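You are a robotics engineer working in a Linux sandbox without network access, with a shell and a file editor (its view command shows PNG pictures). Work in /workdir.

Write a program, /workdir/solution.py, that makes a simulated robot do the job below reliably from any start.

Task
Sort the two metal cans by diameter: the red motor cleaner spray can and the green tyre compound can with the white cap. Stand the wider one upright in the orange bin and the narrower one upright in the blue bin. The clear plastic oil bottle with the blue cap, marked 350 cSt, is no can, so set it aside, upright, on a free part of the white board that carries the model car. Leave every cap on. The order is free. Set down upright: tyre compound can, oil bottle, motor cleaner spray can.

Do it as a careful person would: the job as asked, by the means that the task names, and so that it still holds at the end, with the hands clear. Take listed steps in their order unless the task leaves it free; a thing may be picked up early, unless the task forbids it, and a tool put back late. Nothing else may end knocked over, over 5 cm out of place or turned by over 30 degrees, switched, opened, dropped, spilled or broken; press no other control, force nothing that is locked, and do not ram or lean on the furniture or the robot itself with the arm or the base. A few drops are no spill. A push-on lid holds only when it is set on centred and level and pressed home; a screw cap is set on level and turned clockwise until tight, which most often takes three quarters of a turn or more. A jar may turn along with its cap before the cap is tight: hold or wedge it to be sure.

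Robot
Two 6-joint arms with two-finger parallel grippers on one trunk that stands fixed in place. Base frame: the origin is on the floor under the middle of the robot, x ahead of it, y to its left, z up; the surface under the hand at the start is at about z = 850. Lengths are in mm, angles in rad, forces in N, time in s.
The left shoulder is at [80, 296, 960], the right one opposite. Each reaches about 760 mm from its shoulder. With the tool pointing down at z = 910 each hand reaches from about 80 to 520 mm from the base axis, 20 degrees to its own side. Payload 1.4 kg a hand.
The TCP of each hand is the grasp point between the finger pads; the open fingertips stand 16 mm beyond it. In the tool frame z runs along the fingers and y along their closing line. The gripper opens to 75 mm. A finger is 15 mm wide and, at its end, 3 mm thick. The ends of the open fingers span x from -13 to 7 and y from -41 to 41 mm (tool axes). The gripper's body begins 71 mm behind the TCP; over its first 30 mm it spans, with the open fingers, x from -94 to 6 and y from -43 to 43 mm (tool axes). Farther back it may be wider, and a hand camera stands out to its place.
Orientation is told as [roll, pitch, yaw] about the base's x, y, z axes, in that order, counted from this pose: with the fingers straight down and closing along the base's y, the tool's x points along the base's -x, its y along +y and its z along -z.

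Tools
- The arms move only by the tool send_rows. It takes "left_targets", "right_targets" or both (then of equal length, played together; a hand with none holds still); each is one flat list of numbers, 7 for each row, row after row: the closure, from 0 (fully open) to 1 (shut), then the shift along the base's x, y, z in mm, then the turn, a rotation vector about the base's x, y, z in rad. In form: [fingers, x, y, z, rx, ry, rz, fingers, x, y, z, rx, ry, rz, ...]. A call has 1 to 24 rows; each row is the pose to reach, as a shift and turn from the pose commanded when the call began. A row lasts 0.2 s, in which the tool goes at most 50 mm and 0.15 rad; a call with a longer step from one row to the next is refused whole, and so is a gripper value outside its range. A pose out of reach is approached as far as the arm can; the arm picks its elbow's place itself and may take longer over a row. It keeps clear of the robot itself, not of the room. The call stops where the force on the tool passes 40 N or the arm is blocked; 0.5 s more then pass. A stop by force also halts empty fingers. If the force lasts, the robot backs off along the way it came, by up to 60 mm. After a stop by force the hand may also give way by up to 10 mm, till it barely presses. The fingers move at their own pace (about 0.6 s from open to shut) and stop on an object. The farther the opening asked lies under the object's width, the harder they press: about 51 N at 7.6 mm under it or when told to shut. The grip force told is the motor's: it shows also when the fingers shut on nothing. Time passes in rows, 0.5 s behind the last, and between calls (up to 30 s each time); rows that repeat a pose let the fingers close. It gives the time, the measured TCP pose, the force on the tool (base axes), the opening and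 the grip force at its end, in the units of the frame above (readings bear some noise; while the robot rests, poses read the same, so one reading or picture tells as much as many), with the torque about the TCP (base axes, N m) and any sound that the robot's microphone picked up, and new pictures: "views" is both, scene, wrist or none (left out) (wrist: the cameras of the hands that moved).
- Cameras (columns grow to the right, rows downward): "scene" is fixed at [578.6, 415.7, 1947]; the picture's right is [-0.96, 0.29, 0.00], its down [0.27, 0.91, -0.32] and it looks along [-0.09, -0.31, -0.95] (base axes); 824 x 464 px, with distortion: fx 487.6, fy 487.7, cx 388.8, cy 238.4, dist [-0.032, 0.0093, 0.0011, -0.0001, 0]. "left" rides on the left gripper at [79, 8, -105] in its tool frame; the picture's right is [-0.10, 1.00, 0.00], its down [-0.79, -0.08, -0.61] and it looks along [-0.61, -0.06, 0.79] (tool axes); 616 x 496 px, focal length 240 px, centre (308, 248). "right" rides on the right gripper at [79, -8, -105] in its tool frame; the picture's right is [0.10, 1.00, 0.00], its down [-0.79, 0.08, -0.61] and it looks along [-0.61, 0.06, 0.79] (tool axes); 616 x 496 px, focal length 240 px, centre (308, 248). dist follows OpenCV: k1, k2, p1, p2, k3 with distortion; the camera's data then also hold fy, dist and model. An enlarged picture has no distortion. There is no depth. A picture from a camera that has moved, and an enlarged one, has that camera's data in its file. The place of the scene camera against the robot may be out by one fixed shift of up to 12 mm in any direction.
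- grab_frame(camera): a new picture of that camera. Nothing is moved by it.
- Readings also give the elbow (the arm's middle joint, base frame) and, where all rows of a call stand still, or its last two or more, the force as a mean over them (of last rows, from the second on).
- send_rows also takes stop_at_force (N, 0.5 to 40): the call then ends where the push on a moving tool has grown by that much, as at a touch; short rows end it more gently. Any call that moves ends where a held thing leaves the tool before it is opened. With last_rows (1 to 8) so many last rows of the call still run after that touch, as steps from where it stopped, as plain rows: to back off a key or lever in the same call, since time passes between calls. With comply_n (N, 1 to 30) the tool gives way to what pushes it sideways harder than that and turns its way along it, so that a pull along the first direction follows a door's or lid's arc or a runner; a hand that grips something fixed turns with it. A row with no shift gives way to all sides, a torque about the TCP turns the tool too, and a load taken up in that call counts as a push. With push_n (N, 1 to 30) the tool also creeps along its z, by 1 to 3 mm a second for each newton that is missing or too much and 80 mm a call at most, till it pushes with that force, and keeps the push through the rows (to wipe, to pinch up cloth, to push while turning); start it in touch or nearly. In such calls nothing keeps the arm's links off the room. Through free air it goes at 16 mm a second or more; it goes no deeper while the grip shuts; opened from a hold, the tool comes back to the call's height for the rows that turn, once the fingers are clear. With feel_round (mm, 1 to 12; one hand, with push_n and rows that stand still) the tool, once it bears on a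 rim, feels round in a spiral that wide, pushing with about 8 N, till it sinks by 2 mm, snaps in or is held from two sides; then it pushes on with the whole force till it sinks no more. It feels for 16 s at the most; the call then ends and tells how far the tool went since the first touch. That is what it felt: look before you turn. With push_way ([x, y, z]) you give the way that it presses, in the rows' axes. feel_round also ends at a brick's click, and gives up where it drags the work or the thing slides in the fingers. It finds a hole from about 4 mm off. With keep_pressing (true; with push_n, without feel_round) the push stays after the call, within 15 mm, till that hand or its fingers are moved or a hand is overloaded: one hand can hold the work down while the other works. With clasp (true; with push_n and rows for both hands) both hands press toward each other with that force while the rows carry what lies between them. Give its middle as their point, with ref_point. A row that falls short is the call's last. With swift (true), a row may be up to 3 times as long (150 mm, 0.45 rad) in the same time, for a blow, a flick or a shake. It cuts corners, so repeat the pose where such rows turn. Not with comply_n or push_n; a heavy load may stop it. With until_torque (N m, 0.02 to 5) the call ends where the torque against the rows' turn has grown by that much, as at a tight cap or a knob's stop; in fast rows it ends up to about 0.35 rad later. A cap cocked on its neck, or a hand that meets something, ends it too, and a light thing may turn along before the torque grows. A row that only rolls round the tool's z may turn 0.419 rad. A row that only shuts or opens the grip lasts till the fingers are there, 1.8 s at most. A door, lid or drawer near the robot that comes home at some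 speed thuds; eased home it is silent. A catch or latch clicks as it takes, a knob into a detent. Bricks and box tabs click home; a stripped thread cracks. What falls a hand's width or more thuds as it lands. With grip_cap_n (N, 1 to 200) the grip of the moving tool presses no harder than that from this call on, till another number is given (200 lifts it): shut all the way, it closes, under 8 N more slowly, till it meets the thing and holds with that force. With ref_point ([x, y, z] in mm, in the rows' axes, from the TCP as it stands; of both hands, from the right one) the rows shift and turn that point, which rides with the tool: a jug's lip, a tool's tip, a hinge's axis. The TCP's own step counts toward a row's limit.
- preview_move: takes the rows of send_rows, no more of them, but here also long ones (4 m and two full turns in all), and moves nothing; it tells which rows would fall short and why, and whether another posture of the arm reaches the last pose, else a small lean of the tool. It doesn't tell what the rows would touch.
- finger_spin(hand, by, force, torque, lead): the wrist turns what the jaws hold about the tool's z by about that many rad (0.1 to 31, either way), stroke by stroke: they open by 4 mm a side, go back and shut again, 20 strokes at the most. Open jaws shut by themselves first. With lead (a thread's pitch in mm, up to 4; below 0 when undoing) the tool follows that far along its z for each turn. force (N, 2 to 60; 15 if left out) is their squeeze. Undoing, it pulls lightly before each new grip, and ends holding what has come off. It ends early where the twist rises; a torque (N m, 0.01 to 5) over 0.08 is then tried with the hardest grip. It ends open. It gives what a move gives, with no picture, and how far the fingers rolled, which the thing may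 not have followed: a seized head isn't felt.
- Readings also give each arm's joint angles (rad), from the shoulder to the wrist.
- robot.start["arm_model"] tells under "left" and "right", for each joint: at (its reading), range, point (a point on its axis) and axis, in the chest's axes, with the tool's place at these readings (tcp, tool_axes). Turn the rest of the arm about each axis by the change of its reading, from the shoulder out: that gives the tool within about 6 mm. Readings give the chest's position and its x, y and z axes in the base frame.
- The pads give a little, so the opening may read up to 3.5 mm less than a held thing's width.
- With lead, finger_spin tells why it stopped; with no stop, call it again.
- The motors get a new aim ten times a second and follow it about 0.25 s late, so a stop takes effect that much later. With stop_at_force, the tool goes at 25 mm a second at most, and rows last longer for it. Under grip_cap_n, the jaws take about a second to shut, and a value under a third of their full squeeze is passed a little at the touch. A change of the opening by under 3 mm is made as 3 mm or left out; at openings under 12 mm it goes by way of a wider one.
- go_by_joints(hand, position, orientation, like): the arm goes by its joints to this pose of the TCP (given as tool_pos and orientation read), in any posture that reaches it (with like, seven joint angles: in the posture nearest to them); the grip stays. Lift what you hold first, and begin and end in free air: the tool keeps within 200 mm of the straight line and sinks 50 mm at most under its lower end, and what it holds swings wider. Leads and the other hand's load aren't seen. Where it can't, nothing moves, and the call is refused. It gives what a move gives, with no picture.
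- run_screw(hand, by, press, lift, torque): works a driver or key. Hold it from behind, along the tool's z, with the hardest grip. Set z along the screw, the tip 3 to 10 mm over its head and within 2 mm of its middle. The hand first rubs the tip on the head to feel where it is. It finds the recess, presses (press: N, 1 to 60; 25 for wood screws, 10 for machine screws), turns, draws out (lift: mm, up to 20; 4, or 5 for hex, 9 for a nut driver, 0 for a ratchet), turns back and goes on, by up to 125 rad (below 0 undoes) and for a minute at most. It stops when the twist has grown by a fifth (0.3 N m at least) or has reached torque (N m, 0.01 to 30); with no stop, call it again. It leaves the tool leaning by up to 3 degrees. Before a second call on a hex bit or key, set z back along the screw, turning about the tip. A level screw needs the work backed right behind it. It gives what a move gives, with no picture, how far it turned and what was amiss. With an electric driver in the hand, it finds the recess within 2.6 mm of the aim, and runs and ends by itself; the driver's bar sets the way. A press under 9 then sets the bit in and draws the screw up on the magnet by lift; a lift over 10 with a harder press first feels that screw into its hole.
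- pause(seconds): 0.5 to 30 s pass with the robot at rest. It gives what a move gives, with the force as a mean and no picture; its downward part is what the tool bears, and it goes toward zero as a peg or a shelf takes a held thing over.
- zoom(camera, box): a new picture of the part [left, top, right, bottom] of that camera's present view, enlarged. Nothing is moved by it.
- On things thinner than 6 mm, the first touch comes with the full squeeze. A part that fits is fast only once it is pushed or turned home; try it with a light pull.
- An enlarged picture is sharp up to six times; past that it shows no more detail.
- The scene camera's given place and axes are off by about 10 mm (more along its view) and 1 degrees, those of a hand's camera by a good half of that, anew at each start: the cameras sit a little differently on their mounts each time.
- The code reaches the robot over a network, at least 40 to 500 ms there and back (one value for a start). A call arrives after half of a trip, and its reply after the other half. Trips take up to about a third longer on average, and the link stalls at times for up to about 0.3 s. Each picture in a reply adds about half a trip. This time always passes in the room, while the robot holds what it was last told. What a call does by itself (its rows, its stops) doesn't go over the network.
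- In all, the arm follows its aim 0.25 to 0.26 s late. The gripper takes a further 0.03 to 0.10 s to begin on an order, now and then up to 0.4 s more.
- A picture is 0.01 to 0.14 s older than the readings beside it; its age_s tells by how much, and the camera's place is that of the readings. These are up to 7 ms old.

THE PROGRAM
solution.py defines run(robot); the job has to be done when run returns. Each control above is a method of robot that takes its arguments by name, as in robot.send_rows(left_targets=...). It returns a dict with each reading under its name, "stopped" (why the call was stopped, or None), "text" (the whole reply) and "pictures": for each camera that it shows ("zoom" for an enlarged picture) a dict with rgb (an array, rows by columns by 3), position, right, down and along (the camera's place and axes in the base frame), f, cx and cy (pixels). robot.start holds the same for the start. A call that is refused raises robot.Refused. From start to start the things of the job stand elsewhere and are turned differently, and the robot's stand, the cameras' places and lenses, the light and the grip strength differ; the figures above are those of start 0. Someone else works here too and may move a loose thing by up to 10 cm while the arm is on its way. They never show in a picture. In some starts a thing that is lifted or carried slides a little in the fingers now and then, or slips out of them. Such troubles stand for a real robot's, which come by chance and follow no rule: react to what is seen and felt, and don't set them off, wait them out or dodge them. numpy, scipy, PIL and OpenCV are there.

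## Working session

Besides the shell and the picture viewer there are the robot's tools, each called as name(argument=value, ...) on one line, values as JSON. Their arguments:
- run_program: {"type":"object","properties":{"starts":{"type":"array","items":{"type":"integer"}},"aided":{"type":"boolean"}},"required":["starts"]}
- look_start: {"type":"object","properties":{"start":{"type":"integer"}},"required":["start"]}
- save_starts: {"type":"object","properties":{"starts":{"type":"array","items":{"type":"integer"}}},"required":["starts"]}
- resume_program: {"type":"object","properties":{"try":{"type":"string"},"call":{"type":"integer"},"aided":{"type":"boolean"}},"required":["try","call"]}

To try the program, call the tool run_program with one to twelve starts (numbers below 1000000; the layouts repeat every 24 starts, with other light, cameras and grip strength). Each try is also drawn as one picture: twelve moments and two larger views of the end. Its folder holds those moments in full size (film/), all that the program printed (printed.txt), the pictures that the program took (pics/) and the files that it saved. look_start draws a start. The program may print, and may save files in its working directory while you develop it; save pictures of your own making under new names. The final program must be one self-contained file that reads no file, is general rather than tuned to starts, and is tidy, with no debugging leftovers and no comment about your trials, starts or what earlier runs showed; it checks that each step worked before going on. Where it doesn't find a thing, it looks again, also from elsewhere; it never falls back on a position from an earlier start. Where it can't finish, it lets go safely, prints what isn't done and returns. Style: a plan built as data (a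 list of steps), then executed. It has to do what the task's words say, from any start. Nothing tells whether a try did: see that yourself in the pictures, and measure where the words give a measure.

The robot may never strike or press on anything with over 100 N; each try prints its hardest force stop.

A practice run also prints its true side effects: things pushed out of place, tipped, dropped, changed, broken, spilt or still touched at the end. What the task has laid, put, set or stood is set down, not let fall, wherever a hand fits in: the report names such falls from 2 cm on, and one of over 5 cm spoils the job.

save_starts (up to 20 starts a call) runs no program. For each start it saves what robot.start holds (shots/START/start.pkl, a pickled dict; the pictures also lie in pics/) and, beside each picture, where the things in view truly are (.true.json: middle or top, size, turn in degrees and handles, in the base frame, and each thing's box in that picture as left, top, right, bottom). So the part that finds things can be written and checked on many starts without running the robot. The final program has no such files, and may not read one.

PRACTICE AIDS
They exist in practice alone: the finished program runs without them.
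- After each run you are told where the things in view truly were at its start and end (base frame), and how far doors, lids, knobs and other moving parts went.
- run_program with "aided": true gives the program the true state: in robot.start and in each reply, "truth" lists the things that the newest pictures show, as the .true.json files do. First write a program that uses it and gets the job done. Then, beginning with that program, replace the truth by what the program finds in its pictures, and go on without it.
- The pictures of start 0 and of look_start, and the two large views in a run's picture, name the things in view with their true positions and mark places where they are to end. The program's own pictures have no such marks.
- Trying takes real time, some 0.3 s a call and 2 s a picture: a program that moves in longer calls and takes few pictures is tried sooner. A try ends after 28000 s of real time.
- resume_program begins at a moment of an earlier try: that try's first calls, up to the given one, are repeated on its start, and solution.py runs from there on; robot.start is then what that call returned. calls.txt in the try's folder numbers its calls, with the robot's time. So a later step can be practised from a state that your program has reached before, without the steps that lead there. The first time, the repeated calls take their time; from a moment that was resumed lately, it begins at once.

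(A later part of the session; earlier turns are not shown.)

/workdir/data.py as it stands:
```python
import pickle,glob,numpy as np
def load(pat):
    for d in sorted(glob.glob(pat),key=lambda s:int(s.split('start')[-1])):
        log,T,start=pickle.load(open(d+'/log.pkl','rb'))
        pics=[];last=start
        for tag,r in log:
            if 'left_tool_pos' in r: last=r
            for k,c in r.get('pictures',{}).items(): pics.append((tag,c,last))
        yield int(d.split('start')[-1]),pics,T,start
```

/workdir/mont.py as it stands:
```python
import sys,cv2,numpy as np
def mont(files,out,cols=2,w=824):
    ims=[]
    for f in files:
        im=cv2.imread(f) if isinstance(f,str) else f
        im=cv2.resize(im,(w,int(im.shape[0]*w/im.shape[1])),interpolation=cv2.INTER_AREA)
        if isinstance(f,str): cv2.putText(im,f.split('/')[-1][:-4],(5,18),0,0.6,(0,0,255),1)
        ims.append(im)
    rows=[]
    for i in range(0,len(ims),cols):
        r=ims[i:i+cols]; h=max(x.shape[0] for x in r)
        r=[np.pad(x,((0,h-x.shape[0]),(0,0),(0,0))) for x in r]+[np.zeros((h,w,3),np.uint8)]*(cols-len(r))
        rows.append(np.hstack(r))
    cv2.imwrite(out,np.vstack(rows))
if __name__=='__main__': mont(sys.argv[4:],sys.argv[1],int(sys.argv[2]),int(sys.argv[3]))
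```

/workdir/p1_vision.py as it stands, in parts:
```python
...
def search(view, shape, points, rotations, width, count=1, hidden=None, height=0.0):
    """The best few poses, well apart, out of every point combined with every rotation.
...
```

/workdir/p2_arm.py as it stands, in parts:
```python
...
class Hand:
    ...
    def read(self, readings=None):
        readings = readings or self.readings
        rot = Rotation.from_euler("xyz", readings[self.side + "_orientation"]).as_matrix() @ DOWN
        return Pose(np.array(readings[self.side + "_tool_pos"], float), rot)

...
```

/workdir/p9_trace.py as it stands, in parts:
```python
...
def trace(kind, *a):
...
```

```bash
cd /workdir && cat p4_plan.py p5_steps.py
```

```text
# ---------------------------------------------------------------- choosing how to do each job

STAND_OFF = 100.0
CARRY_HEIGHT = TABLE + 88
LOWEST_FLOOR = TABLE + 5
STOP_AREA = ([350, -500, TABLE], [490, 500, TABLE])
LYING = turn([0, np.pi / 2, 0])


@dataclass
class Move:
    """How a container is taken to its goal, or to a stop on the way if goal is None."""

    item: Thing
    side: str
    grasp: Pose
    target: Pose
    goal: Thing
    floor: float
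    cost: float


def backed(pose, distance):
    return pose.shifted(-distance * pose.axis)


def jaw_opening(item):
    return min(OPEN, 2 * item.shape.radius + 26)


def release_opening(item):
    return min(OPEN, 2 * item.shape.radius + 14)


def cheapest(options, extra_cost):
    """The (cost, option) that is lowest once extra_cost(option), which is never negative, is added."""
    best = (BLOCKED, None)
    for cost, option in sorted(options, key=lambda pair: pair[0]):
        if cost >= best[0]:
            break
        best = min(best, (cost + extra_cost(option), option), key=lambda pair: pair[0])
    return best


def hover(side, target, held, back=0.0, aside=0.0):
    """The tool's pose with its load at carrying height over a target, or back and aside from there."""
    tool = target @ held.inverse()
    forward = unit(tool.axis * [1, 1, 0])
    shift = (CARRY_HEIGHT - target.pos[2]) * UP - back * forward + aside * np.cross(UP, forward)
    return within_reach(side, tool.shifted(shift))


def viewpoint(hand, move, room):
    """A pose near the target from which the hand's camera sees the goal past the load."""
    def extra_cost(pose):
        return room.cost(hand.side, [pose, above], hand.balls())

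    above = hover(hand.side, move.target, hand.held)
    aside = 3 * max(hand.load.shape.radius - 10, 0) * (move.goal.shape is not BOARD)
    options = []
    for share in (1, -1, 0.6, -0.6, 0):
        pose = hover(hand.side, move.target, hand.held, back=45, aside=share * aside)
        options.append((12 * (1 - abs(share)) + 0.02 * np.linalg.norm(pose.pos - hand.pose.pos), pose))
    return cheapest(options, extra_cost)[1] or above


def grips(item):
    """The ways to hold a container, as (cost, tool pose in the container's frame).

    A low grip is the safer one, and the palm has to stay clear of the container's top.
    """
    if item.standing:
        return [(10 * abs(pitch - 0.7) + (height - min(item.grip_heights)), Pose(height * UP, aim(0, pitch)))
                for height in item.grip_heights for pitch in np.arange(0.4, 1.25, 0.1)
                if (item.shape.height - height) * np.cos(pitch) + 15 * np.sin(pitch) < PALM - 6]
    point = np.array([-5.0, 0.0, max(item.grip_heights)])
    return [(5 * abs(pitch - 1.2), Pose(point, aim(0, pitch) @ about_z(flip)))
            for pitch in np.arange(0.55, 2.5, 0.15) for flip in (0, np.pi)]


def destinations(side, bench, item, poses=None):
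    """Where a container may be set down, as (cost, pose, goal).

    A free spot serves as a stop when it has first to be stood up, turned, or brought within the other arm's reach.
    """
    shape, goal, found = item.shape, item.goal, []
    if item.standing:
        others = [other.pillars((poses or {}).get(other)) for other in bench.items if other.pose and other is not item]
        others = np.vstack([np.zeros((0, 4))] + others)
        places = bench.board_spots if goal is bench.board else [goal.pose.pos + BIN_FLOOR * UP]
        for rank, place in enumerate(places):
            if (np.linalg.norm(others[:, :2] - place[:2], axis=1) > others[:, 2] + shape.radius + 2).all():
                found += [(0.5 * rank, Pose(place, rot), goal) for rot in TURNS]
    for spot in bench.free_points(grid(*STOP_AREA, 45), shape.radius + 30, item):
        if bench.support(spot) > TABLE:
            continue
        if item.standing:
            gain = np.linalg.norm(item.pose.pos - goal.pose.pos) - np.linalg.norm(spot - goal.pose.pos)
            found += [(200 - 0.1 * gain, Pose(spot, rot), None) for rot in TURNS if gain > 60]
            continue
        away = 0.05 * np.linalg.norm(spot - item.middle)
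        found += [(away, Pose(spot, rot), None) for rot in TURNS]
        for rot in TURNS[::2] @ LYING:
            askew = angle_between(rot[:, 2], (arm_base(side) - spot) * [1, 1, 0])
            found.append((200 + away + 30 * askew, Pose(spot + shape.radius * UP - shape.height / 2 * rot[:, 2], rot), None))
    return found


def plan_target(side, item, held, places, room):
    """The best (cost, (target, goal)) among the places for a container that is held like this."""
    def extra_cost(option):
        tool = option[0] @ grip
        above = hover(side, option[0], held)
        cost = room.cost(side, [above, tool, backed(tool, 80)], hand_balls(release_opening(item)))
        if not item.standing and cost < BLOCKED:
            cost += room.cost(side, [above, tool.shifted(30 * UP)], loaded_balls(item.shape, held))
        return cost

    grip, balls = held.inverse(), hand_balls(release_opening(item))
    if not places:
        return BLOCKED, None
    positions, rotations = (np.array([getattr(pose, part) for _, pose, _ in places]) for part in ("pos", "rot"))
    positions, rotations = positions + rotations @ grip.pos, rotations @ grip.rot
    bottoms = positions[:, 2:] + rotations[:, 2] @ balls[:, :3].T - balls[:, 3]
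    too_low = (bottoms[:, balls[:, 4] == 0] < room.floor - 2).any(1) | (bottoms < TABLE).any(1)
    costs = strain(side, positions, rotations) + BLOCKED * too_low
    options = [(cost + more, (pose, goal)) for (cost, pose, goal), more in zip(places, costs) if more < BLOCKED]
    return cheapest(sorted(options, key=lambda pair: pair[0])[:60], extra_cost)


def plan_move(bench, item, poses=None, floor=SMALL_THINGS_TOP):
    """The best Move for a container, with the other things at these poses; None if there is none."""
    floor = floor if item.standing else LOWEST_FLOOR
    room = bench.room(item, poses, floor)
    places = {side: destinations(side, bench, item, poses) for side in SIDE}
    ways, targets = grips(item), {}

    def extra_cost(option):
        side, way, grasp = option
        held, raised = ways[way][1].inverse(), within_reach(side, grasp.shifted(50 * UP))
        if targets.get((side, way), (0,))[0] >= BLOCKED:
            return BLOCKED
        cost = room.cost(side, [backed(grasp, STAND_OFF), grasp, raised], hand_balls(jaw_opening(item)))
        if cost >= BLOCKED:
            return BLOCKED
        if (side, way) not in targets:
            targets[side, way] = plan_target(side, item, held, places[side], room)
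        more, found = targets[side, way]
        if found and not item.standing:
            balls = loaded_balls(item.shape, held)
            more += room.cost(side, [raised] + room.route(side, raised, hover(side, found[0], held), balls), balls)
        return cost + more

    options = []
    for way, (cost, grip) in enumerate(ways):
        rotations = item.pose.rot @ TURNS
        positions, rotations = item.pose.pos + rotations @ grip.pos, rotations @ grip.rot
        for side in SIDE:
            costs = cost + strain(side, positions, rotations) + BLOCKED * (rotations[:, 2, 2] > 0)
            options += [(costs[i], (side, way, Pose(positions[i], rotations[i]))) for i in np.flatnonzero(costs < BLOCKED)]
    cost, best = cheapest(options, extra_cost)
    if best is None:
        return plan_move(bench, item, poses, LOWEST_FLOOR) if floor > LOWEST_FLOOR else None
    side, way, grasp = best
    return Move(item, side, grasp, *targets[side, way][1], floor, cost + 100 * (floor == LOWEST_FLOOR))


def choose_order(bench, items):
    """The containers that can be moved, in the order in which they are least in one another's way."""
    moves = {}

    def outcome(order):
        cost, poses = 0.0, {}
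        for item in order:
            key = (item, frozenset(poses))
            if key not in moves:
                moves[key] = plan_move(bench, item, poses)
            if moves[key]:
                cost, poses = cost + moves[key].cost - BLOCKED, {**poses, item: moves[key].target}
        return cost, list(poses)

    return min(map(outcome, permutations(items)), key=lambda result: result[0])[1]


# ---------------------------------------------------------------- the steps

MOST_ATTEMPTS = 6
MOST_SETBACKS = 30


class Worker:
    """The robot at the bench. Each public method is a step, which raises a Setback if it did not work."""

    def __init__(self, robot):
        readings = dict(robot.start)
        self.hands = {side: Hand(robot, side, readings) for side in SIDE}
        self.bench = Bench(robot)
        self.hand, self.move, self.origin = None, None, None

    def _travel(self, hand, goal):
        path = self.bench.room(without=hand.load).route(hand.side, hand.pose, goal, hand.balls())
        trace("route", [p.pos for p in path])
        hand.follow(path, step=22 if hand.load else 35)

    def _sight(self, thing, limit, view=None, faint=False):
        """Find a thing with the hand's camera within a limit of its place, and correct the hand's pose by it."""
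        hand, shape = self.hand, thing.shape
        view = view or hand.view()
        focus = self.move.target.pos if hand.load else thing.middle
        behind_others = self.bench.hidden_in(view, thing, hand.load)

        def hidden(points):
            far = np.linalg.norm(points - focus, axis=-1) > 190
            return far | hand.hides(view.camera.pos, points) | behind_others(points)

        boxy = isinstance(shape, Box)
        window = 110 if thing in self.bench.bins and limit > 20 else 1.5 * limit
        lean = 0.01 if not boxy and shape.seen_end_on(thing.pose, view.camera.pos) else 0.04
        slack = [8, 8, 8, lean, lean, lean if boxy or not thing.standing else 0.015]
        points = thing.pose.pos + grid([-window, -window, -16], [window, window, 16], 4)
        found = [fit(view, shape, guess, slack, hidden, prior=thing.pose, pivot=hand.pose.apply(WRIST))
                 for guess in search(view, shape, points, thing.pose.rot, 4 if boxy else 3, 2, hidden)]
        seen, score = max(found, key=lambda result: result[1])
        offset = np.linalg.norm((seen.apply(thing.pose.inverse().apply(focus)) - focus)[:2])
        trace("sight", thing, seen, score, view, hand, offset)
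        if score < (WEAK_FIT if faint or not thing.standing else GOOD_FIT) or offset > limit:
            return False
        hand.trust(seen, thing.pose)
        return True

    def _check_load(self):
        view = self.hand.view()
        self.hand.check_load(view, self.bench.hidden_in(view, self.hand.load))
        return view

    def _line_up(self, height):
        """Hold the load just over its target; tells whether the goal is still seen there."""
        hand, goal = self.hand, self.move.goal
        above = self.move.target.shifted(height * UP)
        for _ in range(3):
            hand.move(above @ hand.held.inverse(), step=15, tolerance=6)
            view = self._check_load()
            if goal and not self._sight(goal, 12, view, faint=True):
                return False
            trace("miss", height, hand.load_pose.pos - above.pos)
            if np.linalg.norm((hand.load_pose.pos - above.pos)[:2]) < 5:
                break
        return True

    def _lower(self, target, goal=None):
        """Let the load down until it bears on something; gives how far above the target that is."""
        hand = self.hand
        height = hand.load_pose.pos[2] - target.pos[2]
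        for _ in range(8):
            rows = 11 if height > 45 else 3 + int(max(height, 3) / 3)
            change = hand.change_to(target.shifted(height * UP) @ hand.held.inverse()) * (height > 12)
            sunk = hand.sink(rows, change)
            view = self._check_load()
            if goal and height - sunk > 12:
                self._sight(goal, 8, view, faint=True)
            height = hand.load_pose.pos[2] - target.pos[2]
            trace("touch", rows, sunk, hand.load_pose.pos - target.pos)
            if sunk < 2.5 or (height < 6 and sunk < 3 * rows - 4):
                break
        return height

    def _let_go(self, target):
        hand, item = self.hand, self.hand.load
        item.pose = Pose(np.r_[hand.load_pose.pos[:2], target.pos[2]], target.rot)
        hand.load = None
        hand.set_gap(release_opening(item))

    def unfold(self):
        """Raise the hands straight out from among the things and turn them forward."""
        for side, hand in self.hands.items():
            start = hand.pose
            hand.move(Pose(np.r_[start.pos[:2] - [6, 0], max(start.pos[2], TABLE + 135)], start.rot), tolerance=25)
            hand.move(within_reach(side, Pose(np.r_[start.pos[:2] - [15, 0], 1090], aim(bearing(side, start.pos), 0.7))))

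    def retire(self):
        """Take the hands to the sides, out of the scene camera's view."""
        for hand in self.hands.values():
            if np.linalg.norm(hand.pose.pos - hand.rest.pos) > 30:
                self._travel(hand, hand.rest)

    def calibrate(self):
        for hand in self.hands.values():
            hand.calibrate()

    def survey(self):
        """Find everything; look again for what is missing, then with each hand's camera."""
        bench = self.bench
        bench.survey()
        if bench.missing():
            bench.survey()
        for side, self.hand in self.hands.items():
            if not bench.missing():
                break
            self._travel(self.hand, Pose(np.array([250.0, 230.0 * SIDE[side], 1060.0]), aim(0, 0.4)))
            any(self._sight(thing, 35) for thing in bench.items + bench.bins if thing.pose)
            view = self.hand.view()
            for thing in bench.missing():
                bench.find(thing, view)
            self.retire()
        bench.map_surroundings()
        bench.assign_goals()

    def approach(self, item):
        """Choose the hand and the grip, and go to where its camera has the container in view."""
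        item.attempts += 1
        self.move = plan_move(self.bench, item) if item.pose and item.goal.pose else None
        if self.move is None:
            raise Setback(f"there is no clear way to take the {item.name}")
        trace("move", self.move)
        self.hand = hand = self.hands[self.move.side]
        hand.closure = 1 - jaw_opening(item) / OPEN
        self._travel(hand, backed(self.move.grasp, STAND_OFF + 30))
        if not self._sight(item, 28 if item.attempts == 1 else 40):
            raise Setback(f"the {item.name} is not where it was")

    def grasp(self, item):
        """Close in by stages, looking at each, and grip."""
        hand, grasp = self.hand, self.move.grasp
        for distance in (85, 50, 25, 0):
            target = backed(grasp, distance)
            for _ in range(3):
                hand.move(target, step=15, tolerance=6 + distance / 15)
                if not self._sight(item, 10):
                    raise Setback(f"the {item.name} is not where it was")
                miss = target.inverse().apply(hand.pose.pos)
                trace("miss", distance, miss)
                if abs(miss[1]) < 2 + distance / 20 and np.linalg.norm(miss) < 4.5 + distance / 8:
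                    break
        hand.set_gap(0)
        if abs(hand.gap + 1.5 - 2 * item.shape.radius) > 6:
            raise Setback(f"the fingers closed to {hand.gap:.0f} mm, not on the {item.name}")
        hand.load, hand.held, self.origin = item, hand.pose.inverse() @ item.pose, item.pose
        item.set_down = False

    def lift(self, item):
        hand = self.hand
        level = tipping(item.pose.axis, UP) if item.standing else np.eye(3)
        hand.move(Pose(item.pose.pos + 25 * UP, level @ item.pose.rot) @ hand.held.inverse(), step=12)
        hand.move(within_reach(hand.side, hand.pose.shifted((CARRY_HEIGHT - hand.load_pose.pos[2]) * UP)), step=20)
        self._check_load()

    def carry(self, item):
        """Bring the load over its place, following the goal if that has been moved."""
        hand, bench, move = self.hand, self.bench, self.move
        for attempt in range(4):
            room = bench.room(without=item, floor=move.floor)
            _, found = plan_target(hand.side, item, hand.held, destinations(hand.side, bench, item), room)
            if found is None:
                raise Setback(f"there is no clear way to set the {item.name} down")
            move.target, move.goal = found
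            if move.goal is None:
                self._travel(hand, hover(hand.side, move.target, hand.held))
                self._line_up(45)
                return
            self._travel(hand, viewpoint(hand, move, room))
            if self._sight(move.goal, 55 if attempt else 25, self._check_load()):
                if self._line_up(25 if move.goal is bench.board else 62) or attempt >= 2:
                    return
                hand.move(hover(hand.side, move.target, hand.held), step=15)
                continue
            bench.take_overview()
            bench.find(move.goal)
            if move.goal.pose is None:
                break
            if move.goal is bench.board:
                bench.map_board()
        raise Setback(f"the {item.goal.name} is not where it was")

    def set_down(self, item):
        move = self.move
        if self._lower(move.target, move.goal) > (18 if move.goal else 30):
            raise Setback(f"the {item.name} met something above its place")
        self._let_go(move.target)
        item.set_down = move.goal is not None

    def withdraw(self):
        """Draw the open fingers straight back from what they held, and upward if something stands behind."""
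        hand, self.hand = self.hand, None
        if hand and np.linalg.norm(hand.pose.pos - hand.rest.pos) > 30:
            start, room = hand.pose, self.bench.room(without=self.move and self.move.item)
            ways = [[backed(start, first), within_reach(hand.side, backed(start, back).shifted(rise * UP))]
                    for first, back, rise in ((35, STAND_OFF, 0), (35, 60, 60), (15, 15, 100))]
            gaps = [room.clearance(hand.side, [start] + way, hand.balls()) for way in ways]
            first, second = ways[np.argmax(np.minimum(gaps, 10))]
            hand.move(first, step=10, tolerance=20)
            hand.move(second, step=20, tolerance=20)

    def confirm(self, item):
        if self.move.goal and not self.bench.in_place(item):
            raise Setback(f"the {item.name} does not stand in its place")

    def put_back(self):
        """Set a load down where it came from or, should that have failed, where it is; open the hand."""
        hand = self.hand
        if hand and hand.load:
            self._check_load()
            target, self.origin, load = self.origin, None, hand.load_pose
            if target is None:
                target = Pose(np.r_[load.pos[:2], self.bench.support(load.pos)], load.rot)
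            elif np.linalg.norm((load.pos - target.pos)[:2]) > 25:
                self._travel(hand, hover(hand.side, target, hand.held))
            self._lower(target)
            self._let_go(target)
        elif hand and hand.closure == 1:
            hand.set_gap(min(hand.gap + 25, OPEN))


# ---------------------------------------------------------------- the plan

OPENING = [("unfold",), ("retire",), ("calibrate",), ("survey",)]
RECOVERY = [("put_back",), ("withdraw",), ("retire",), ("survey",)]


def steps_for(item):
    return [("approach", item), ("grasp", item), ("lift", item), ("carry", item), ("set_down", item),
            ("withdraw",), ("retire",), ("survey",), ("confirm", item)]


def build_plan(bench):
    """The steps that remain: first for the containers that stand, then for any that has fallen over."""
    waiting = [item for item in bench.items if item.pose and item.goal.pose and item.attempts < MOST_ATTEMPTS
               and not (item.set_down and bench.in_place(item))]
    order = choose_order(bench, [item for item in waiting if item.standing])
    order += [item for item in waiting if not item.standing]
    return [step for item in order for step in steps_for(item)]


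def run(robot):
    worker = Worker(robot)
    plan, setbacks = OPENING, 0
    while plan and setbacks < MOST_SETBACKS:
        try:
            for action, *arguments in plan:
                trace("step", action, *[item.name for item in arguments])
                getattr(worker, action)(*arguments)
            plan = build_plan(worker.bench)
        except (Setback, robot.Refused) as setback:
            print(f"Setback: {setback}.")
            trace("SETBACK", setback)
            plan, setbacks = RECOVERY if worker.bench.overview else OPENING, setbacks + 1
    for item in worker.bench.items:
        if worker.bench.in_place(item):
            print(f"Done: the {item.name} ({item.diameter:.0f} mm across) stands in its place, the {item.goal.name}.")
        else:
            print(f"NOT done: the {item.name} does not stand in its place.")
```

```bash
cd /workdir && cat p9_trace.py p8_hook.py mk.sh mkt.sh ed.py summ.py story.py; ls runs | tail -40
```

```text
_log = open("trace.txt", "w", buffering=1)
_n = [0]
_true = {}
np.set_printoptions(precision=2, suppress=True, linewidth=200)


def _draw(view, shape, pose, name):
    im = cv2.resize(view.data["rgb"][..., ::-1], None, fx=1.5, fy=1.5)
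    P, _, _, seen = (x[0] for x in placed_edges(view, shape, pose.pos[None], pose.rot[None]))
    for q in (view.project(P[seen]) + 0.5) * 1.5:
        cv2.circle(im, (int(q[0]), int(q[1])), 1, (0, 255, 0), -1)
    _n[0] += 1
    cv2.imwrite(f"fit{_n[0]:03d}_{name}.jpg", im)
    return _n[0]


def trace(kind, *a):
    r1 = lambda x: np.round(x, 1)
    if kind == "send":
        h, r = a
        extra = [l for l in r["text"].split("\n") if "sound" in l.lower() or "heard" in l.lower()]
        a = (h.side[0], r["time"], r1(h.pose.pos), "F", r[h.side + "_force"], "gap", h.gap, r[h.side + "_gripper_force"], r["stopped"] or "", *extra)
    elif kind == "sight":
        t, seen, sc, view, h, off = a
        n = _draw(view, t.shape, seen, "sight")
        e = h.read().inverse() @ t.pose @ seen.inverse() @ h.pose
        a = (n, t.name[:10], "off", round(float(off)), r1(seen.pos - t.pose.pos), r1(np.degrees(turn_between(t.pose.rot, seen.rot))), "score", round(float(sc), 2), "err", r1(e.pos), r1(np.degrees(turn_between(np.eye(3), e.rot))))
    elif kind == "load":
        t, seen, sc, view, h = a
        n = _draw(view, t.shape, seen, "load")
        e = h.pose @ h.held
        a = (n, t.name[:10], "slid", r1(seen.pos - e.pos), r1(np.degrees(turn_between(e.rot, seen.rot))), "score", round(float(sc), 2))
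    elif kind == "move":
        m = a[0]
        a = (m.side, "pitch", round(float(angle_between(m.grasp.axis, -UP)), 2), "grasp", r1(m.grasp.pos), "swing", round(float(np.arctan2(m.grasp.axis[1], m.grasp.axis[0]) - bearing(m.side, m.grasp.pos)), 2), "target", r1(m.target.pos), "cost", round(float(m.cost), 1), m.goal and m.goal.name, m.floor)
    elif kind == "route":
        a = [np.round(p) for p in a[0]]
    elif kind == "truth":
        ch = []
        for t in a[0].get("truth") or []:
            if t["name"] in ("parts bin", "motor cleaner can", "tyre compound can", "damper oil bottle", "measuring cup", "set-up board"):
                c = np.array(t["centre"], float); k = t["name"]
                if k == "parts bin":
                    near = [q for q in _true if q.startswith("bin") and np.linalg.norm(_true[q] - c) < 125]
                    k = near[0] if near else "bin%d" % c[1]
                if k not in _true or np.linalg.norm(_true[k] - c) > 8:
                    ch.append((k[:9], c.round().tolist(), t.get("yaw"), t.get("tilt")))
                    _true[k] = c
        if not ch:
            return
        a = ch
    elif kind == "mount":
        a = (a[0], np.round(a[1], 2), r1(a[2][0]), r1(a[2][1]))
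    elif kind == "spots":
        a = (np.round(a[0].reshape(-1, 3)[:4, :2]).tolist(),)
    print(kind, *[round(float(x), 2) if isinstance(x, (float, np.floating)) else x for x in a], file=_log)


class _Proxy:
    def __init__(self, robot):
        self._r, self.start, self.Refused, self._k = robot, robot.start, robot.Refused, 0
        self._f = open("truth.jsonl", "w", buffering=1)

    def __getattr__(self, name):
        def call(**kw):
            import json
            r = getattr(self._r, name)(**kw)
            self._k += 1
            if r.get("truth"):
                keep = ("parts bin", "motor cleaner can", "tyre compound can", "damper oil bottle", "measuring cup", "set-up board")
                print(json.dumps([self._k, [t for t in r["truth"] if t["name"] in keep]]), file=self._f)
                trace("truth", r)
            return r
        return call


_run = run


def run(robot):
    _run(_Proxy(robot))


_carry = Worker.carry
_dropped = []


def _test_carry(self, item):
    import random
    rng = random.Random(int(abs(self.hand.robot.start["right_tool_pos"][0] * 10 + self.hand.robot.start["left_tool_pos"][1] * 7)))
    which = rng.choice(DROP_WHICH)
    if not _dropped and item is self.bench.items[which]:
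        _dropped.append(1)
        hand = self.hand
        lifted = hand.pose
        way = rng.uniform(0, 6.28)
        tilt = (0.62 if which == 1 else 0.45) * np.array([np.cos(way), np.sin(way), 0])
        if tilt @ lifted.rot[:, 1] < -0.25:
            tilt = -tilt
        load = hand.load_pose
        hand.move(Pose(load.pos - 45 * UP, turn(tilt) @ load.rot) @ hand.held.inverse(), step=15)
        trace("DROP", item.name, tilt)
        hand.closure = 0.0
        hand.send(np.zeros((3, 6)))
        hand.move(lifted.shifted(15 * UP))
        hand.load = None
        hand.closure = 1
        hand.send(np.zeros((4, 6)))
        raise Setback("test drop")
    _carry(self, item)


Worker.carry = _test_carry
DROP_WHICH = [1, 2]
#!/bin/bash
cd /workdir; cat p0_head.py p1_vision.py p2_arm.py p3_bench.py p4_plan.py p5_steps.py p9_trace.py > solution.py; python3 -m py_compile solution.py
#!/bin/bash
cd /workdir; cat p0_head.py p1_vision.py p2_arm.py p3_bench.py p4_plan.py p5_steps.py $1 p9_trace.py > solution.py; python3 -m py_compile solution.py
def sub(f,a,b,n=1):
    s=open(f).read(); assert s.count(a)>=1,(f,a); open(f,'w').write(s.replace(a,b) if n==0 else s.replace(a,b,n))
def between(f,a,b,new):
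    s=open(f).read(); i=s.index(a); j=s.index(b,i) if b else len(s); open(f,'w').write(s[:i]+new+s[j:])
import sys,glob,re
for d in sorted(glob.glob('runs/%s_start*'%sys.argv[1]),key=lambda d:int(d.split('start')[1])):
    try: L=open(d+'/trace.txt').read().split('\n')
    except: print(d,'no trace'); continue
    ins=[l for l in L if l.startswith('inspect')]; ns=sum(l=='step survey' for l in L)
    si=[(l.split()[1],l.split()[2][:4],int(re.search(r'off (\d+)',l)[1]),float(re.search(r'score (\S+)',l)[1])) for l in L if l.startswith('sight')]
    lo=[(l.split()[1],float(l.split()[-1])) for l in L if l.startswith('load') and float(l.split()[-1])<0.4]
    F=max([sum(float(x)**2 for x in re.search(r'F \[(.*?)\]',l)[1].split(','))**.5 for l in L if l.startswith('send')]+[0])
    sb=[l[8:60] for l in L if l.startswith('SETBACK')]
    mv=[(re.search(r'cost (\S+)',l)[1]) for l in L if l.startswith('move')]
    dr=[l[:28] for l in L if l.startswith("DROP")]; sb=dr+sb
    print(d[5:],'surveys',ns,'extra',len(ins)-6*ns,'Fmax %.0f'%F,'cost',','.join(mv),'| sight',' '.join('%s:%s:%d:%.2f'%x for x in si if x[2]>22 or x[3]<0.36),'| load',' '.join('%s:%.2f'%x for x in lo),sb or '')
import sys,re
# story.py run key : compact history of one item after the drop
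L=open('runs/%s/trace.txt'%sys.argv[1]).read().split('\n'); key=sys.argv[2]
i=next((k for k,l in enumerate(L) if l.startswith('DROP') or 'slipped' in l),0); on=True; out=[]; row=[]; last=None
def flush():
    if row: out.append('   '+' '.join(row)); row.clear()
for l in L[i:]:
    if l.startswith('step approach'): on=key in l
    if not on: continue
    if l.startswith('truth'):
        m=re.search(r"\('(?:damper oi|tyre comp|motor cle)', (\[.*?\]), (\S+), (\S+)\)",l)
        if m: row.append('T%s/%s'%(m[1].replace('.0','').replace(' ',''),m[3]))
        m=re.search(r"\('(?:bin|measur).*",l)
        if m: row.append(m[0][:45])
    elif l.startswith('sight'): row.append('s%s:%s:%s'%(l.split()[1],re.search(r'off (\d+)',l)[1],re.search(r'score (\S+)',l)[1]))
    elif l.startswith('load'): row.append('L%s:%s:%s'%(l.split()[1],','.join('%.0f'%float(x) for g in re.findall(r'\[(.*?)\]',l) for x in g.split()),l.split()[-1]))
    elif l.startswith('move'): flush(); out.append(re.sub(r'\s+',' ',l)[:130])
    elif l.startswith('SETB'): row.append('!'+l[8:][-22:])
flush(); print('==',sys.argv[1]); print('\n'.join(x[:420] for x in out))
012_start13
012_start14
012_start15
012_start16
012_start17
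012_start9
013_start1
013_start12
013_start15
013_start17
014_start13
014_start15
014_start16
014_start17
014_start18
014_start6
015_start0
015_start14
015_start19
015_start2
015_start20
015_start21
015_start22
015_start23
015_start4
015_start8
016_start0
016_start13
016_start16
016_start18
016_start2
016_start6
017_start0
017_start13
017_start16
017_start18
017_start2
017_start22
017_start4
017_start6
```

```bash
cd /workdir && grep -n -E "^(load|step|SETB|DROP|move|touch|truth)" runs/017_start2/trace.txt | sed -n 1,200p | cut -c1-200 | grep -A40 "approach oil" | head -80; ls runs/017_start2 | head -80 | tr '\n' ' '
```

```text
256:step approach oil bottle
257:move left pitch 0.7 grasp [525.5  60.6 904.1] swing -0.31 target [638.9 205.7 867.7] cost 26.1 white board 898.0
263:step grasp oil bottle
277:step lift oil bottle
278:truth ('damper oi', [525.0, 63.0, 916.0], 129.0, 2)
281:truth ('damper oi', [532.0, 60.0, 1002.0], 129.0, 1)
284:load 44 oil bottle slid [-4.6  6.  -3.1] [10.3 11.5  0.2] score 0.61
285:step carry oil bottle
287:truth ('damper oi', [586.0, 210.0, 985.0], 161.0, 13)
289:truth ('damper oi', [588.0, 214.0, 993.0], 162.0, 14)
291:load 45 oil bottle slid [0.5 0.1 1. ] [ 0.4 -0.1 -0. ] score 0.6
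293:truth ('damper oi', [637.0, 210.0, 960.0], 163.0, 18)
295:truth ('damper oi', [638.0, 210.0, 946.0], 163.0, 17)
297:load 47 oil bottle slid [ 1.7  0.1 -0.1] [-0.2 -0.8  0. ] score 0.6
300:step set_down oil bottle
301:truth ('damper oi', [641.0, 209.0, 923.0], 163.0, 16)
303:load 49 oil bottle slid [-0.8 -0.2 -0.2] [ 0.1  0.2 -0. ] score 0.59
304:touch 12 22.34 [ 4.66 -0.73  5.44]
305:truth ('damper oi', [632.0, 209.0, 922.0], 162.0, 25)
307:step withdraw
308:truth ('damper oi', [610.0, 222.0, 885.0], -102.0, 91)
311:step retire
316:step survey
334:step confirm oil bottle
335:SETBACK the oil bottle does not stand in its place
336:step put_back
337:step withdraw
338:step retire
339:step survey
348:step approach oil bottle
349:SETBACK there is no clear way to take the oil bottle
350:step put_back
351:step withdraw
352:step retire
353:step survey
362:step approach oil bottle
363:SETBACK there is no clear way to take the oil bottle
364:step put_back
365:step withdraw
366:step retire
367:step survey
376:step approach oil bottle
377:SETBACK there is no clear way to take the oil bottle
378:step put_back
379:step withdraw
380:step retire
381:step survey
390:step approach oil bottle
391:SETBACK there is no clear way to take the oil bottle
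392:step put_back
393:step withdraw
394:step retire
395:step survey
404:step approach oil bottle
405:SETBACK there is no clear way to take the oil bottle
406:step put_back
407:step withdraw
408:step retire
409:step survey
calls.txt film film.png fit001_sight.jpg fit002_sight.jpg fit003_sight.jpg fit004_sight.jpg fit005_sight.jpg fit006_load.jpg fit007_load.jpg fit008_sight.jpg fit009_load.jpg fit010_sight.jpg fit011_load.jpg fit012_sight.jpg fit013_load.jpg fit014_sight.jpg fit015_sight.jpg fit016_sight.jpg fit017_sight.jpg fit018_sight.jpg fit019_sight.jpg fit020_sight.jpg fit021_load.jpg fit022_sight.jpg fit023_sight.jpg fit024_sight.jpg fit025_sight.jpg fit026_sight.jpg fit027_sight.jpg fit028_sight.jpg fit029_load.jpg fit030_load.jpg fit031_sight.jpg fit032_load.jpg fit033_sight.jpg fit034_load.jpg fit035_sight.jpg fit036_load.jpg fit037_sight.jpg fit038_load.jpg fit039_sight.jpg fit040_sight.jpg fit041_sight.jpg fit042_sight.jpg fit043_sight.jpg fit044_load.jpg fit045_load.jpg fit046_sight.jpg fit047_load.jpg fit048_sight.jpg fit049_load.jpg pics printed.txt solution.py trace.txt truth.jsonl 
```

```bash
cd /workdir && python3 mont.py v/a.png 2 800 runs/017_start2/fit04[2-5]*.jpg && cat t16.py | head -60
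```

```text
from ds import *
import time
import dev
class Fake:
    def __init__(s,scene,zooms): s.set(scene,zooms)
    def set(s,scene,zooms): s.scene,s.zooms=pic(scene),sorted((pic(z) for z in zooms),key=lambda z:z['f'])
    def grab_frame(s,camera): return {'pictures':{'scene':s.scene}}
    def zoom(s,camera,box):
        c=s.scene; w,h=box[2]-box[0],box[3]-box[1]; k=min(824/w,464/h); mid=np.array([(box[0]+box[2])/2,(box[1]+box[3])/2])
        ray=cv2.undistortPoints(mid[None,None],np.array([[c['f'],0,c['cx']],[0,c['fy'],c['cy']],[0,0,1]]),np.array(c['dist']))[0,0]
        f=c['f']*k; cx,cy=412-ray[0]*f,232-ray[1]*f
        X,Y=np.meshgrid(np.arange(824)+.5,np.arange(464)+.5); R=np.column_stack([c[x] for x in ('right','down','along')])
        D=(np.stack([(X-cx)/f,(Y-cy)/f,0*X+1],-1)@R.T).astype(np.float32); out=None
        for z in [c]+s.zooms:
            v=View.__new__(View); v.data=z; v.camera=Pose(np.zeros(3),np.column_stack([z[x] for x in ('right','down','along')])); v.size=np.array(z['rgb'].shape[1::-1])
            if out is not None and not v.contains(v.project(D[::40,::40]*1000)).any(): continue
            uv=v.project(D*1000).astype(np.float32); src=np.ascontiguousarray(z['rgb'])
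            if z['f']>1.3*f: src=cv2.GaussianBlur(src,(0,0),0.5*z['f']/f)
            im=cv2.remap(src,uv[...,0],uv[...,1],cv2.INTER_CUBIC,borderMode=cv2.BORDER_REPLICATE)
            out=im if out is None else np.where(v.contains(uv)[...,None],im,out)
        z={x:c[x] for x in ('position','right','down','along')}; z.update(f=f,cx=cx,cy=cy,rgb=out)
        return {'pictures':{'zoom':z}}
num=lambda f:int(f.split('/')[-1].split('_')[0])
def surveys(d):
    sc=sorted(glob.glob(d+'/pics/*_scene.json'),key=num)[1:]; zs=glob.glob(d+'/pics/*_zoom.json')
    return [(f,[z for z in zs if num(f)<num(z)<(num(sc[i+1]) if i+1<len(sc) else 1e9)]) for i,f in enumerate(sc)]
if __name__=='__main__':
  for s,d,v,T in firsts():
    if len(sys.argv)>1 and str(s) not in sys.argv[1:]: continue
    log={}
    dev.trace=lambda k,*a: log.setdefault(a[0],[]).append((a[3],a[1])) if k=='inspect' else None
    B=dev.Bench(Fake(*surveys(d)[0])); t=time.time(); B.survey(); out=[]
    for n in T:
        th=getattr(B,n); L=log.get(th.name,[]); ok=[np.linalg.norm((p-T[n].pos)[:2])<15 for _,p in L]
        out.append('%s %.2f/%.2f%s'%(n[:3],max([x[0] for x,o in zip(L,ok) if o],default=0),max([x[0] for x,o in zip(L,ok) if not o],default=0),'' if th.pose and np.linalg.norm((th.pose.pos-T[n].pos)[:2])<15 else '!!!'))
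    print('%2d %s %.0fs'%(s,d[5:8],time.time()-t),' '.join(out),flush=True)
```

View /workdir/v/a.png

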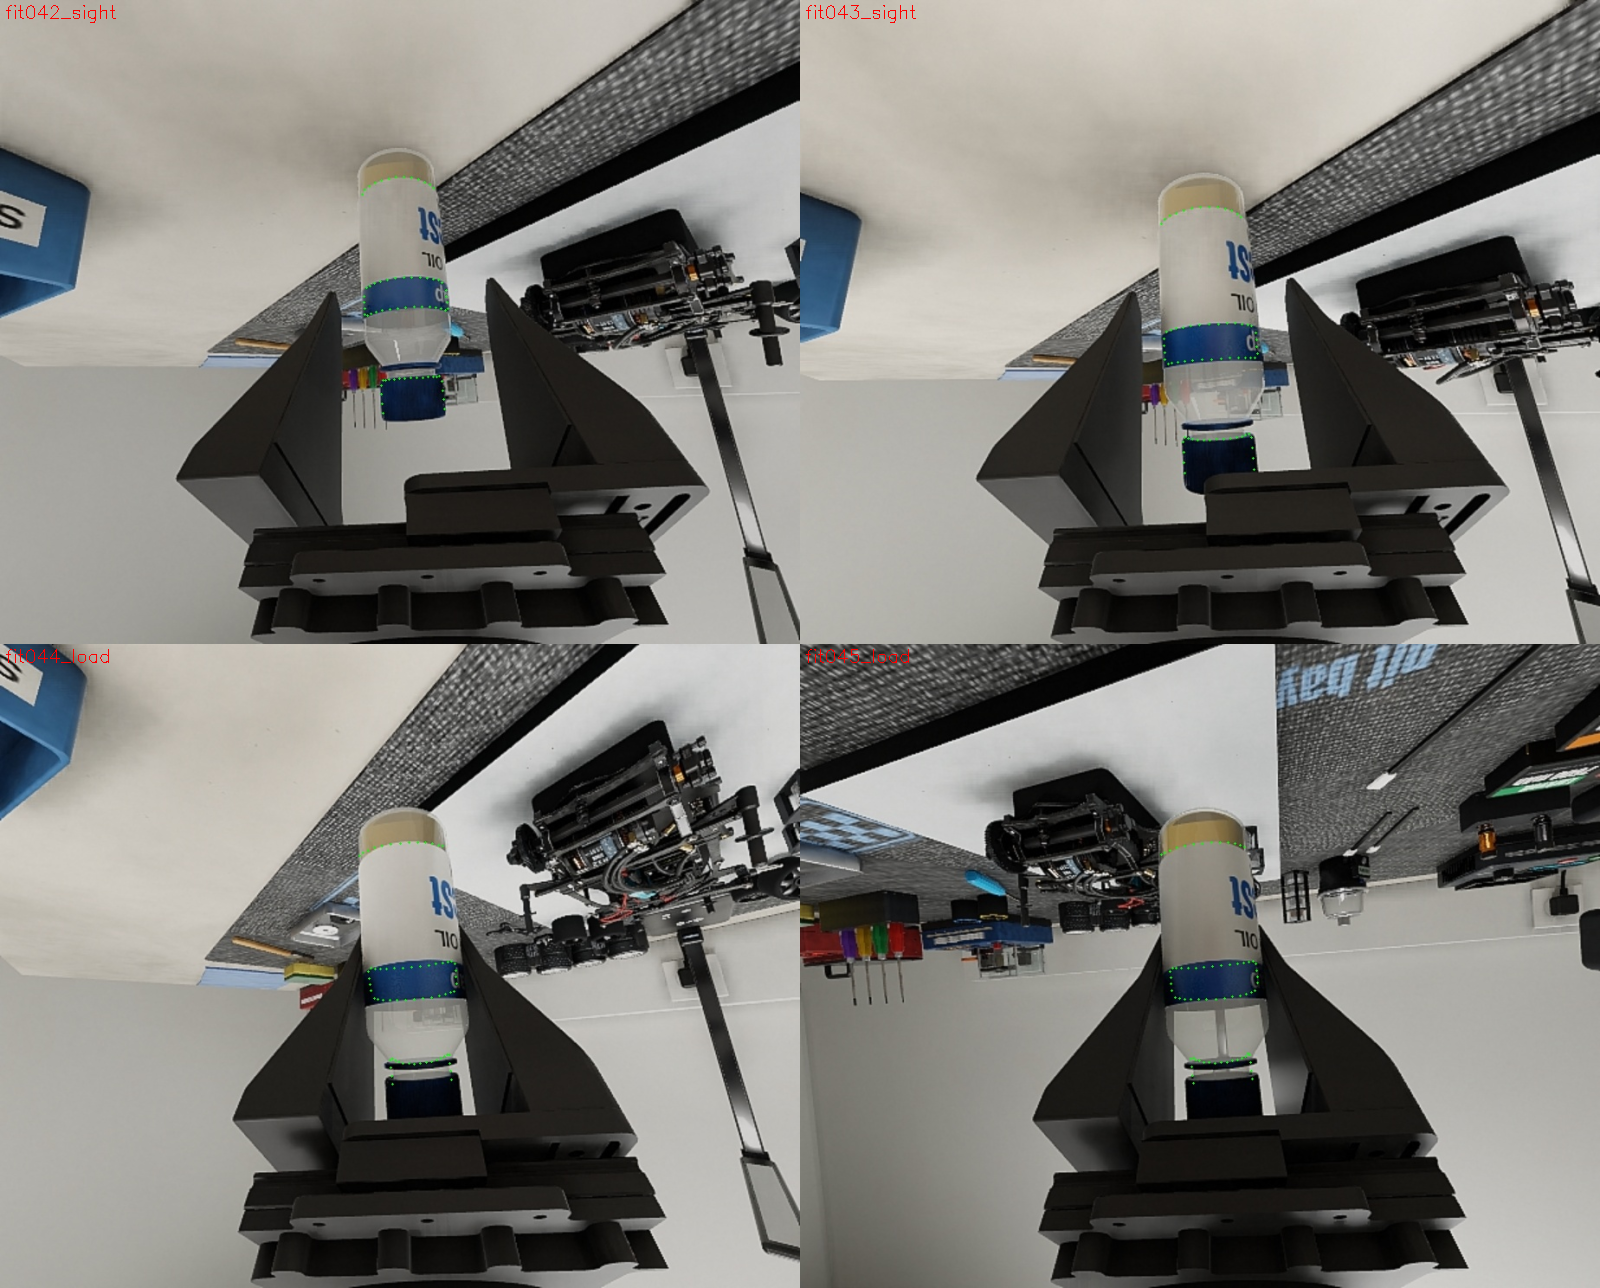

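```bash
cd /workdir && cat > tilt.py <<'E'
import sys,glob,re,json
import numpy as np
# true tilt of the load while carried, and summed believed swing
for pat in sys.argv[1:]:
  for d in sorted(glob.glob('runs/%s_start*'%pat),key=lambda d:int(d.split('start')[1])):
    L=open(d+'/trace.txt').read().split('\n'); out=[]; key=None; step=''
    for l in L:
        if l.startswith('DROP') or 'SETB' in l: break
        if l.startswith('step'):
            step=l.split()[1]
            if step=='lift': key={'oil':'damper oi','tyre':'tyre comp','motor':'motor cle'}[l.split()[2]]; t={}; rot=np.zeros(3); first=None
            if step=='withdraw' and key: out.append('%s lift%s carry%s down%s r%.0f/%.0f'%(key[:3],t.get('lift'),t.get('carry'),t.get('set_down'),first or 0,np.linalg.norm(rot))); key=None
        if key and l.startswith('truth'):
            m=re.search(r"\('%s', (\[.*?\]), (\S+), (\S+?)\)"%key,l)
            if m: t[step]=m[3]
        if key and l.startswith('load'):
            g=re.findall(r'\[(.*?)\]',l); r=np.array(g[1].split(),float); rot+=r; first=first or np.linalg.norm(r)
    print(d[5:],' | '.join(out))
E
python3 tilt.py 014 015 016 017; cat ds.py | head -50; cat dev.py | head -20
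```

```text
014_start6 mot lift1 carry1 down1 r0/0 | tyr lift2 carry2 down1 r1/2 | dam lift0 carry1 down1 r0/0
014_start13 mot lift0 carry1 down1 r0/0 | tyr lift3 carry3 down3 r3/2 | dam lift1 carry1 down2 r1/2
014_start15 mot lift0 carry1 down1 r1/1 | dam lift1 carry1 down3 r0/0 | tyr lift1 carry2 down2 r1/0
014_start16 mot lift1 carry2 down0 r0/1 | tyr lift2 carry2 down1 r0/2 | dam lift0 carry1 down3 r1/1
014_start17 mot lift1 carry1 down1 r0/1 | tyr lift4 carry0 down1 r0/1 | dam lift1 carry1 down2 r0/1
014_start18 mot lift1 carry2 down1 r0/1 | tyr lift1 carry2 down2 r1/1 | dam lift1 carry0 down3 r1/1
015_start0 mot lift1 carry1 down1 r0/0 | tyr lift2 carry2 down1 r2/0 | dam lift1 carry0 down2 r0/0
015_start2 mot lift1 carry1 down1 r1/3 | tyr lift3 carry2 down3 r3/3 | dam lift1 carry3 down3 r1/2
015_start4 mot lift1 carry1 down1 r0/0 | tyr lift3 carry2 down2 r1/3 | dam lift1 carry1 down3 r1/1
015_start8 mot lift1 carry1 down1 r2/2 | dam lift1 carry3 down3 r0/0 | tyr lift2 carry1 down1 r1/1
015_start14 mot lift1 carry1 down2 r0/2
015_start19 mot lift1 carry1 down2 r0/0
015_start20 mot lift0 carry2 down0 r0/1
015_start21 mot lift1 carry1 down1 r0/1 | tyr lift1 carry1 down0 r1/2 | dam lift0 carry1 down3 r1/0
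015_start22 mot lift1 carry1 down2 r0/0 | dam lift1 carry3 down3 r1/2 | tyr lift3 carry3 down2 r1/4
015_start23 mot lift3 carry0 down1 r2/2 | dam lift1 carry2 down3 r1/1 | tyr lift3 carry0 down3 r2/2
016_start0 mot lift0 carry1 down1 r0/0
016_start2 mot lift1 carry1 down0 r0/1 | tyr lift2 carry1 down1 r0/0
016_start6 mot lift0 carry1 down1 r0/0
016_start13 mot lift1 carry1 down1 r0/0
016_start16 mot lift1 carry2 down1 r0/1 | tyr lift3 carry2 down1 r0/1
016_start18 
017_start0 mot lift1 carry1 down1 r0/0
017_start2 mot lift3 carry1 down1 r1/1
017_start4 mot lift1 carry1 down1 r0/0 | tyr lift3 carry2 down3 r2/1
017_start6 mot lift2 carry0 down0 r2/1
017_start13 mot lift0 carry1 down1 r0/1 | tyr lift3 carry1 down3 r1/7
017_start16 mot lift1 carry2 down1 r0/0 | tyr lift3 carry3 down1 r0/2
017_start18 mot lift1 carry2 down1 r0/1
017_start22 mot lift1 carry1 down2 r0/1 | tyr lift2 carry3 down2 r1/3
from t11 import *
import functools
NAME={'motor cleaner can':'spray_can','tyre compound can':'tyre_can','damper oil bottle':'bottle'}
def truth_of(things):
    T={}
    for t in things: T[t['name'] if t['name']!='parts bin' else 'bin%d'%round(t['centre'][1])]=t
    out={NAME[n]:true_pose(T,n) for n in NAME if n in T}
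    b=sorted((k for k in T if k.startswith('bin')),key=lambda k:T[k]['centre'][1])
    if len(b)==2: out['blue_bin'],out['orange_bin']=(true_pose(T,k) for k in b)
    if 'set-up board' in T: out['board']=Pose(np.r_[T['set-up board']['centre'][:2],850.])
    return out
_C=pickle.load(open('corr.pkl','rb')) if os.path.exists('corr.pkl') else {}
def corr(d):
    if d not in _C:
        c=corr_of(d); _C[d]=(c.pos,c.rot); pickle.dump(_C,open('corr.pkl','wb'))
    return Pose(*_C[d])
def firsts():
    seen=set()
    for d in sorted(glob.glob('runs/0[1-9]*_start*'))[::-1]+['runs/008_start0','runs/007_start2']:
        s=int(d.split('start')[1])
        if s in seen or len(glob.glob(d+'/pics/*_scene.json'))<2: continue
        f=f'shots/{s}/pics/000_scene.true.json'
        if not os.path.exists(f):
            f=f'shots/{s%24}/pics/000_scene.true.json'
        seen.add(s)
        yield s,d,View(pic(sorted(glob.glob(d+'/pics/*_scene.json'))[1]),corr(d)),truth_of(json.load(open(f))['things'])
import sys,os,pickle,glob
exec(''.join(open('/workdir/'+f).read() for f in ('p0_head.py','p1_vision.py','p2_arm.py','p3_bench.py','p4_plan.py','p5_steps.py'))); trace=lambda *a:None
from mont import mont
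from data import load
np.set_printoptions(precision=1,suppress=True,linewidth=200)
def tool(r,h): return Pose(np.array(r[h+'_tool_pos'],float), Rotation.from_euler('xyz',r[h+'_orientation']).as_matrix()@DOWN)
COL=[(0,255,0),(255,255,0),(255,255,0),(0,255,255),(255,0,255),(255,0,0)]
def draw(view,items,S=3,pad=25,size=None):
    im=cv2.resize(view.data['rgb'][...,::-1],None,fx=S,fy=S,interpolation=cv2.INTER_CUBIC); al=[]
    for shape,pose in items:
        P,_,_,seen=(x[0] for x in placed_edges(view,shape,pose.pos[None],pose.rot[None]))
        uv=(view.project(P[seen])+0.5)*S-0.5; al.append(uv)
        for q,ch in zip(uv,shape.channel[seen]): cv2.circle(im,tuple(np.round(q*16).astype(int)),20,COL[ch],-1,cv2.LINE_AA,4)
    al=np.vstack(al)
    if pad is None or not len(al): return im
    c=(al.min(0)+al.max(0))/2; w=np.ptp(al,axis=0).max()/2+pad*S
    return cv2.getRectSubPix(im,(int(2*w),int(2*w)),tuple(float(x) for x in c))
def residuals(view,shape,pose,span=3):
    P,N,T,seen=(x[0] for x in placed_edges(view,shape,pose.pos[None],pose.rot[None]))
    px=view.project(P); n=unit(view.project(P+T)-px)[:,::-1]*[1,-1]
```

```bash
cd /workdir && grep -n "def pic" -A8 t*.py base.py data.py | head -30; head -30 runs/017_start2/calls.txt | cut -c1-150; ls runs/017_start2/pics | head -30 | tr '\n' ' '; cat runs/017_start2/pics/$(ls runs/017_start2/pics | grep left.json | tail -1); grep mount runs/017_start2/trace.txt
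```

```text
t18.py:3:def pic(f):
t18.py-4-    d=json.load(open(f[:-4]+'.json')); d['rgb']=cv2.imread(f)[...,::-1].copy(); return d
t18.py-5-def run_views(d):
t18.py-6-    sc=sorted(glob.glob(d+'/pics/*_scene.png'))
t18.py-7-    class R:
t18.py-8-        def grab_frame(s,camera): return {'pictures':{'scene':pic([f for f in sc if not os.path.basename(f).startswith('000')][0])}}
t18.py-9-    b=Bench(R()); b.take_overview()
t18.py-10-    T={}
t18.py-11-    for l in open(d+'/truth.jsonl'):
--
t8.py:3:def pic(f):
t8.py-4-    c=json.load(open(f)); c['rgb']=cv2.imread(f[:-5]+'.png')[...,::-1]; return c
t8.py-5-if __name__=='__main__':
t8.py-6-  for d in sorted(glob.glob('runs/010_start*'))+['runs/008_start0']:
t8.py-7-    s=int(d.split('start')[1])
t8.py-8-    for f in sorted(glob.glob(d+'/pics/*_scene.json'))[1::2]:
t8.py-9-        v=View(pic(f))
t8.py-10-        by=[t for t in json.load(open(f'shots/{s}/pics/000_scene.true.json'))['things'] if t['name']=='set-up board'][0]['centre'][1]
t8.py-11-        out=[]
1 1.2 s send_rows
2 2.1 s send_rows
3 2.9 s send_rows
4 5.1 s send_rows
5 6.5 s send_rows
6 8.8 s send_rows
7 12.0 s send_rows
8 15.0 s send_rows
9 15.2 s grab_frame
10 16.2 s grab_frame
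11 16.7 s grab_frame
12 17.9 s zoom
13 18.4 s zoom
14 18.8 s zoom
15 19.4 s zoom
16 19.9 s zoom
17 20.2 s zoom
18 20.5 s zoom
19 20.9 s zoom
20 21.2 s zoom
21 21.6 s zoom
22 21.9 s zoom
23 22.3 s zoom
24 22.7 s zoom
25 23.0 s zoom
26 23.4 s zoom
27 25.1 s zoom
28 25.5 s zoom
29 25.9 s zoom
30 26.2 s zoom
000_left.json 000_left.png 000_right.json 000_right.png 000_scene.json 000_scene.png 011_left.json 011_left.png 012_right.json 012_right.png 013_scene.json 013_scene.png 014_zoom.json 014_zoom.png 015_zoom.json 015_zoom.png 016_zoom.json 016_zoom.png 017_zoom.json 017_zoom.png 018_zoom.json 018_zoom.png 019_zoom.json 019_zoom.png 020_zoom.json 020_zoom.png 021_zoom.json 021_zoom.png 022_zoom.json 022_zoom.png {"position": [517.2, 236.2, 919.4], "right": [0.2255, 0.9699, 0.0921], "down": [-0.0695, -0.0783, 0.9945], "along": [0.9718, -0.2306, 0.0498], "f": 239.8, "cx": 308.0, "cy": 248.0, "age_s": 0.025}mount left [0.92 0.85] [-5.3 -4.4  7.1] [-4.1 -5.   7.1]
mount right [0.92 0.92] [-2.7  5.4 -6.6] [-1.8  4.9 -8. ]
```

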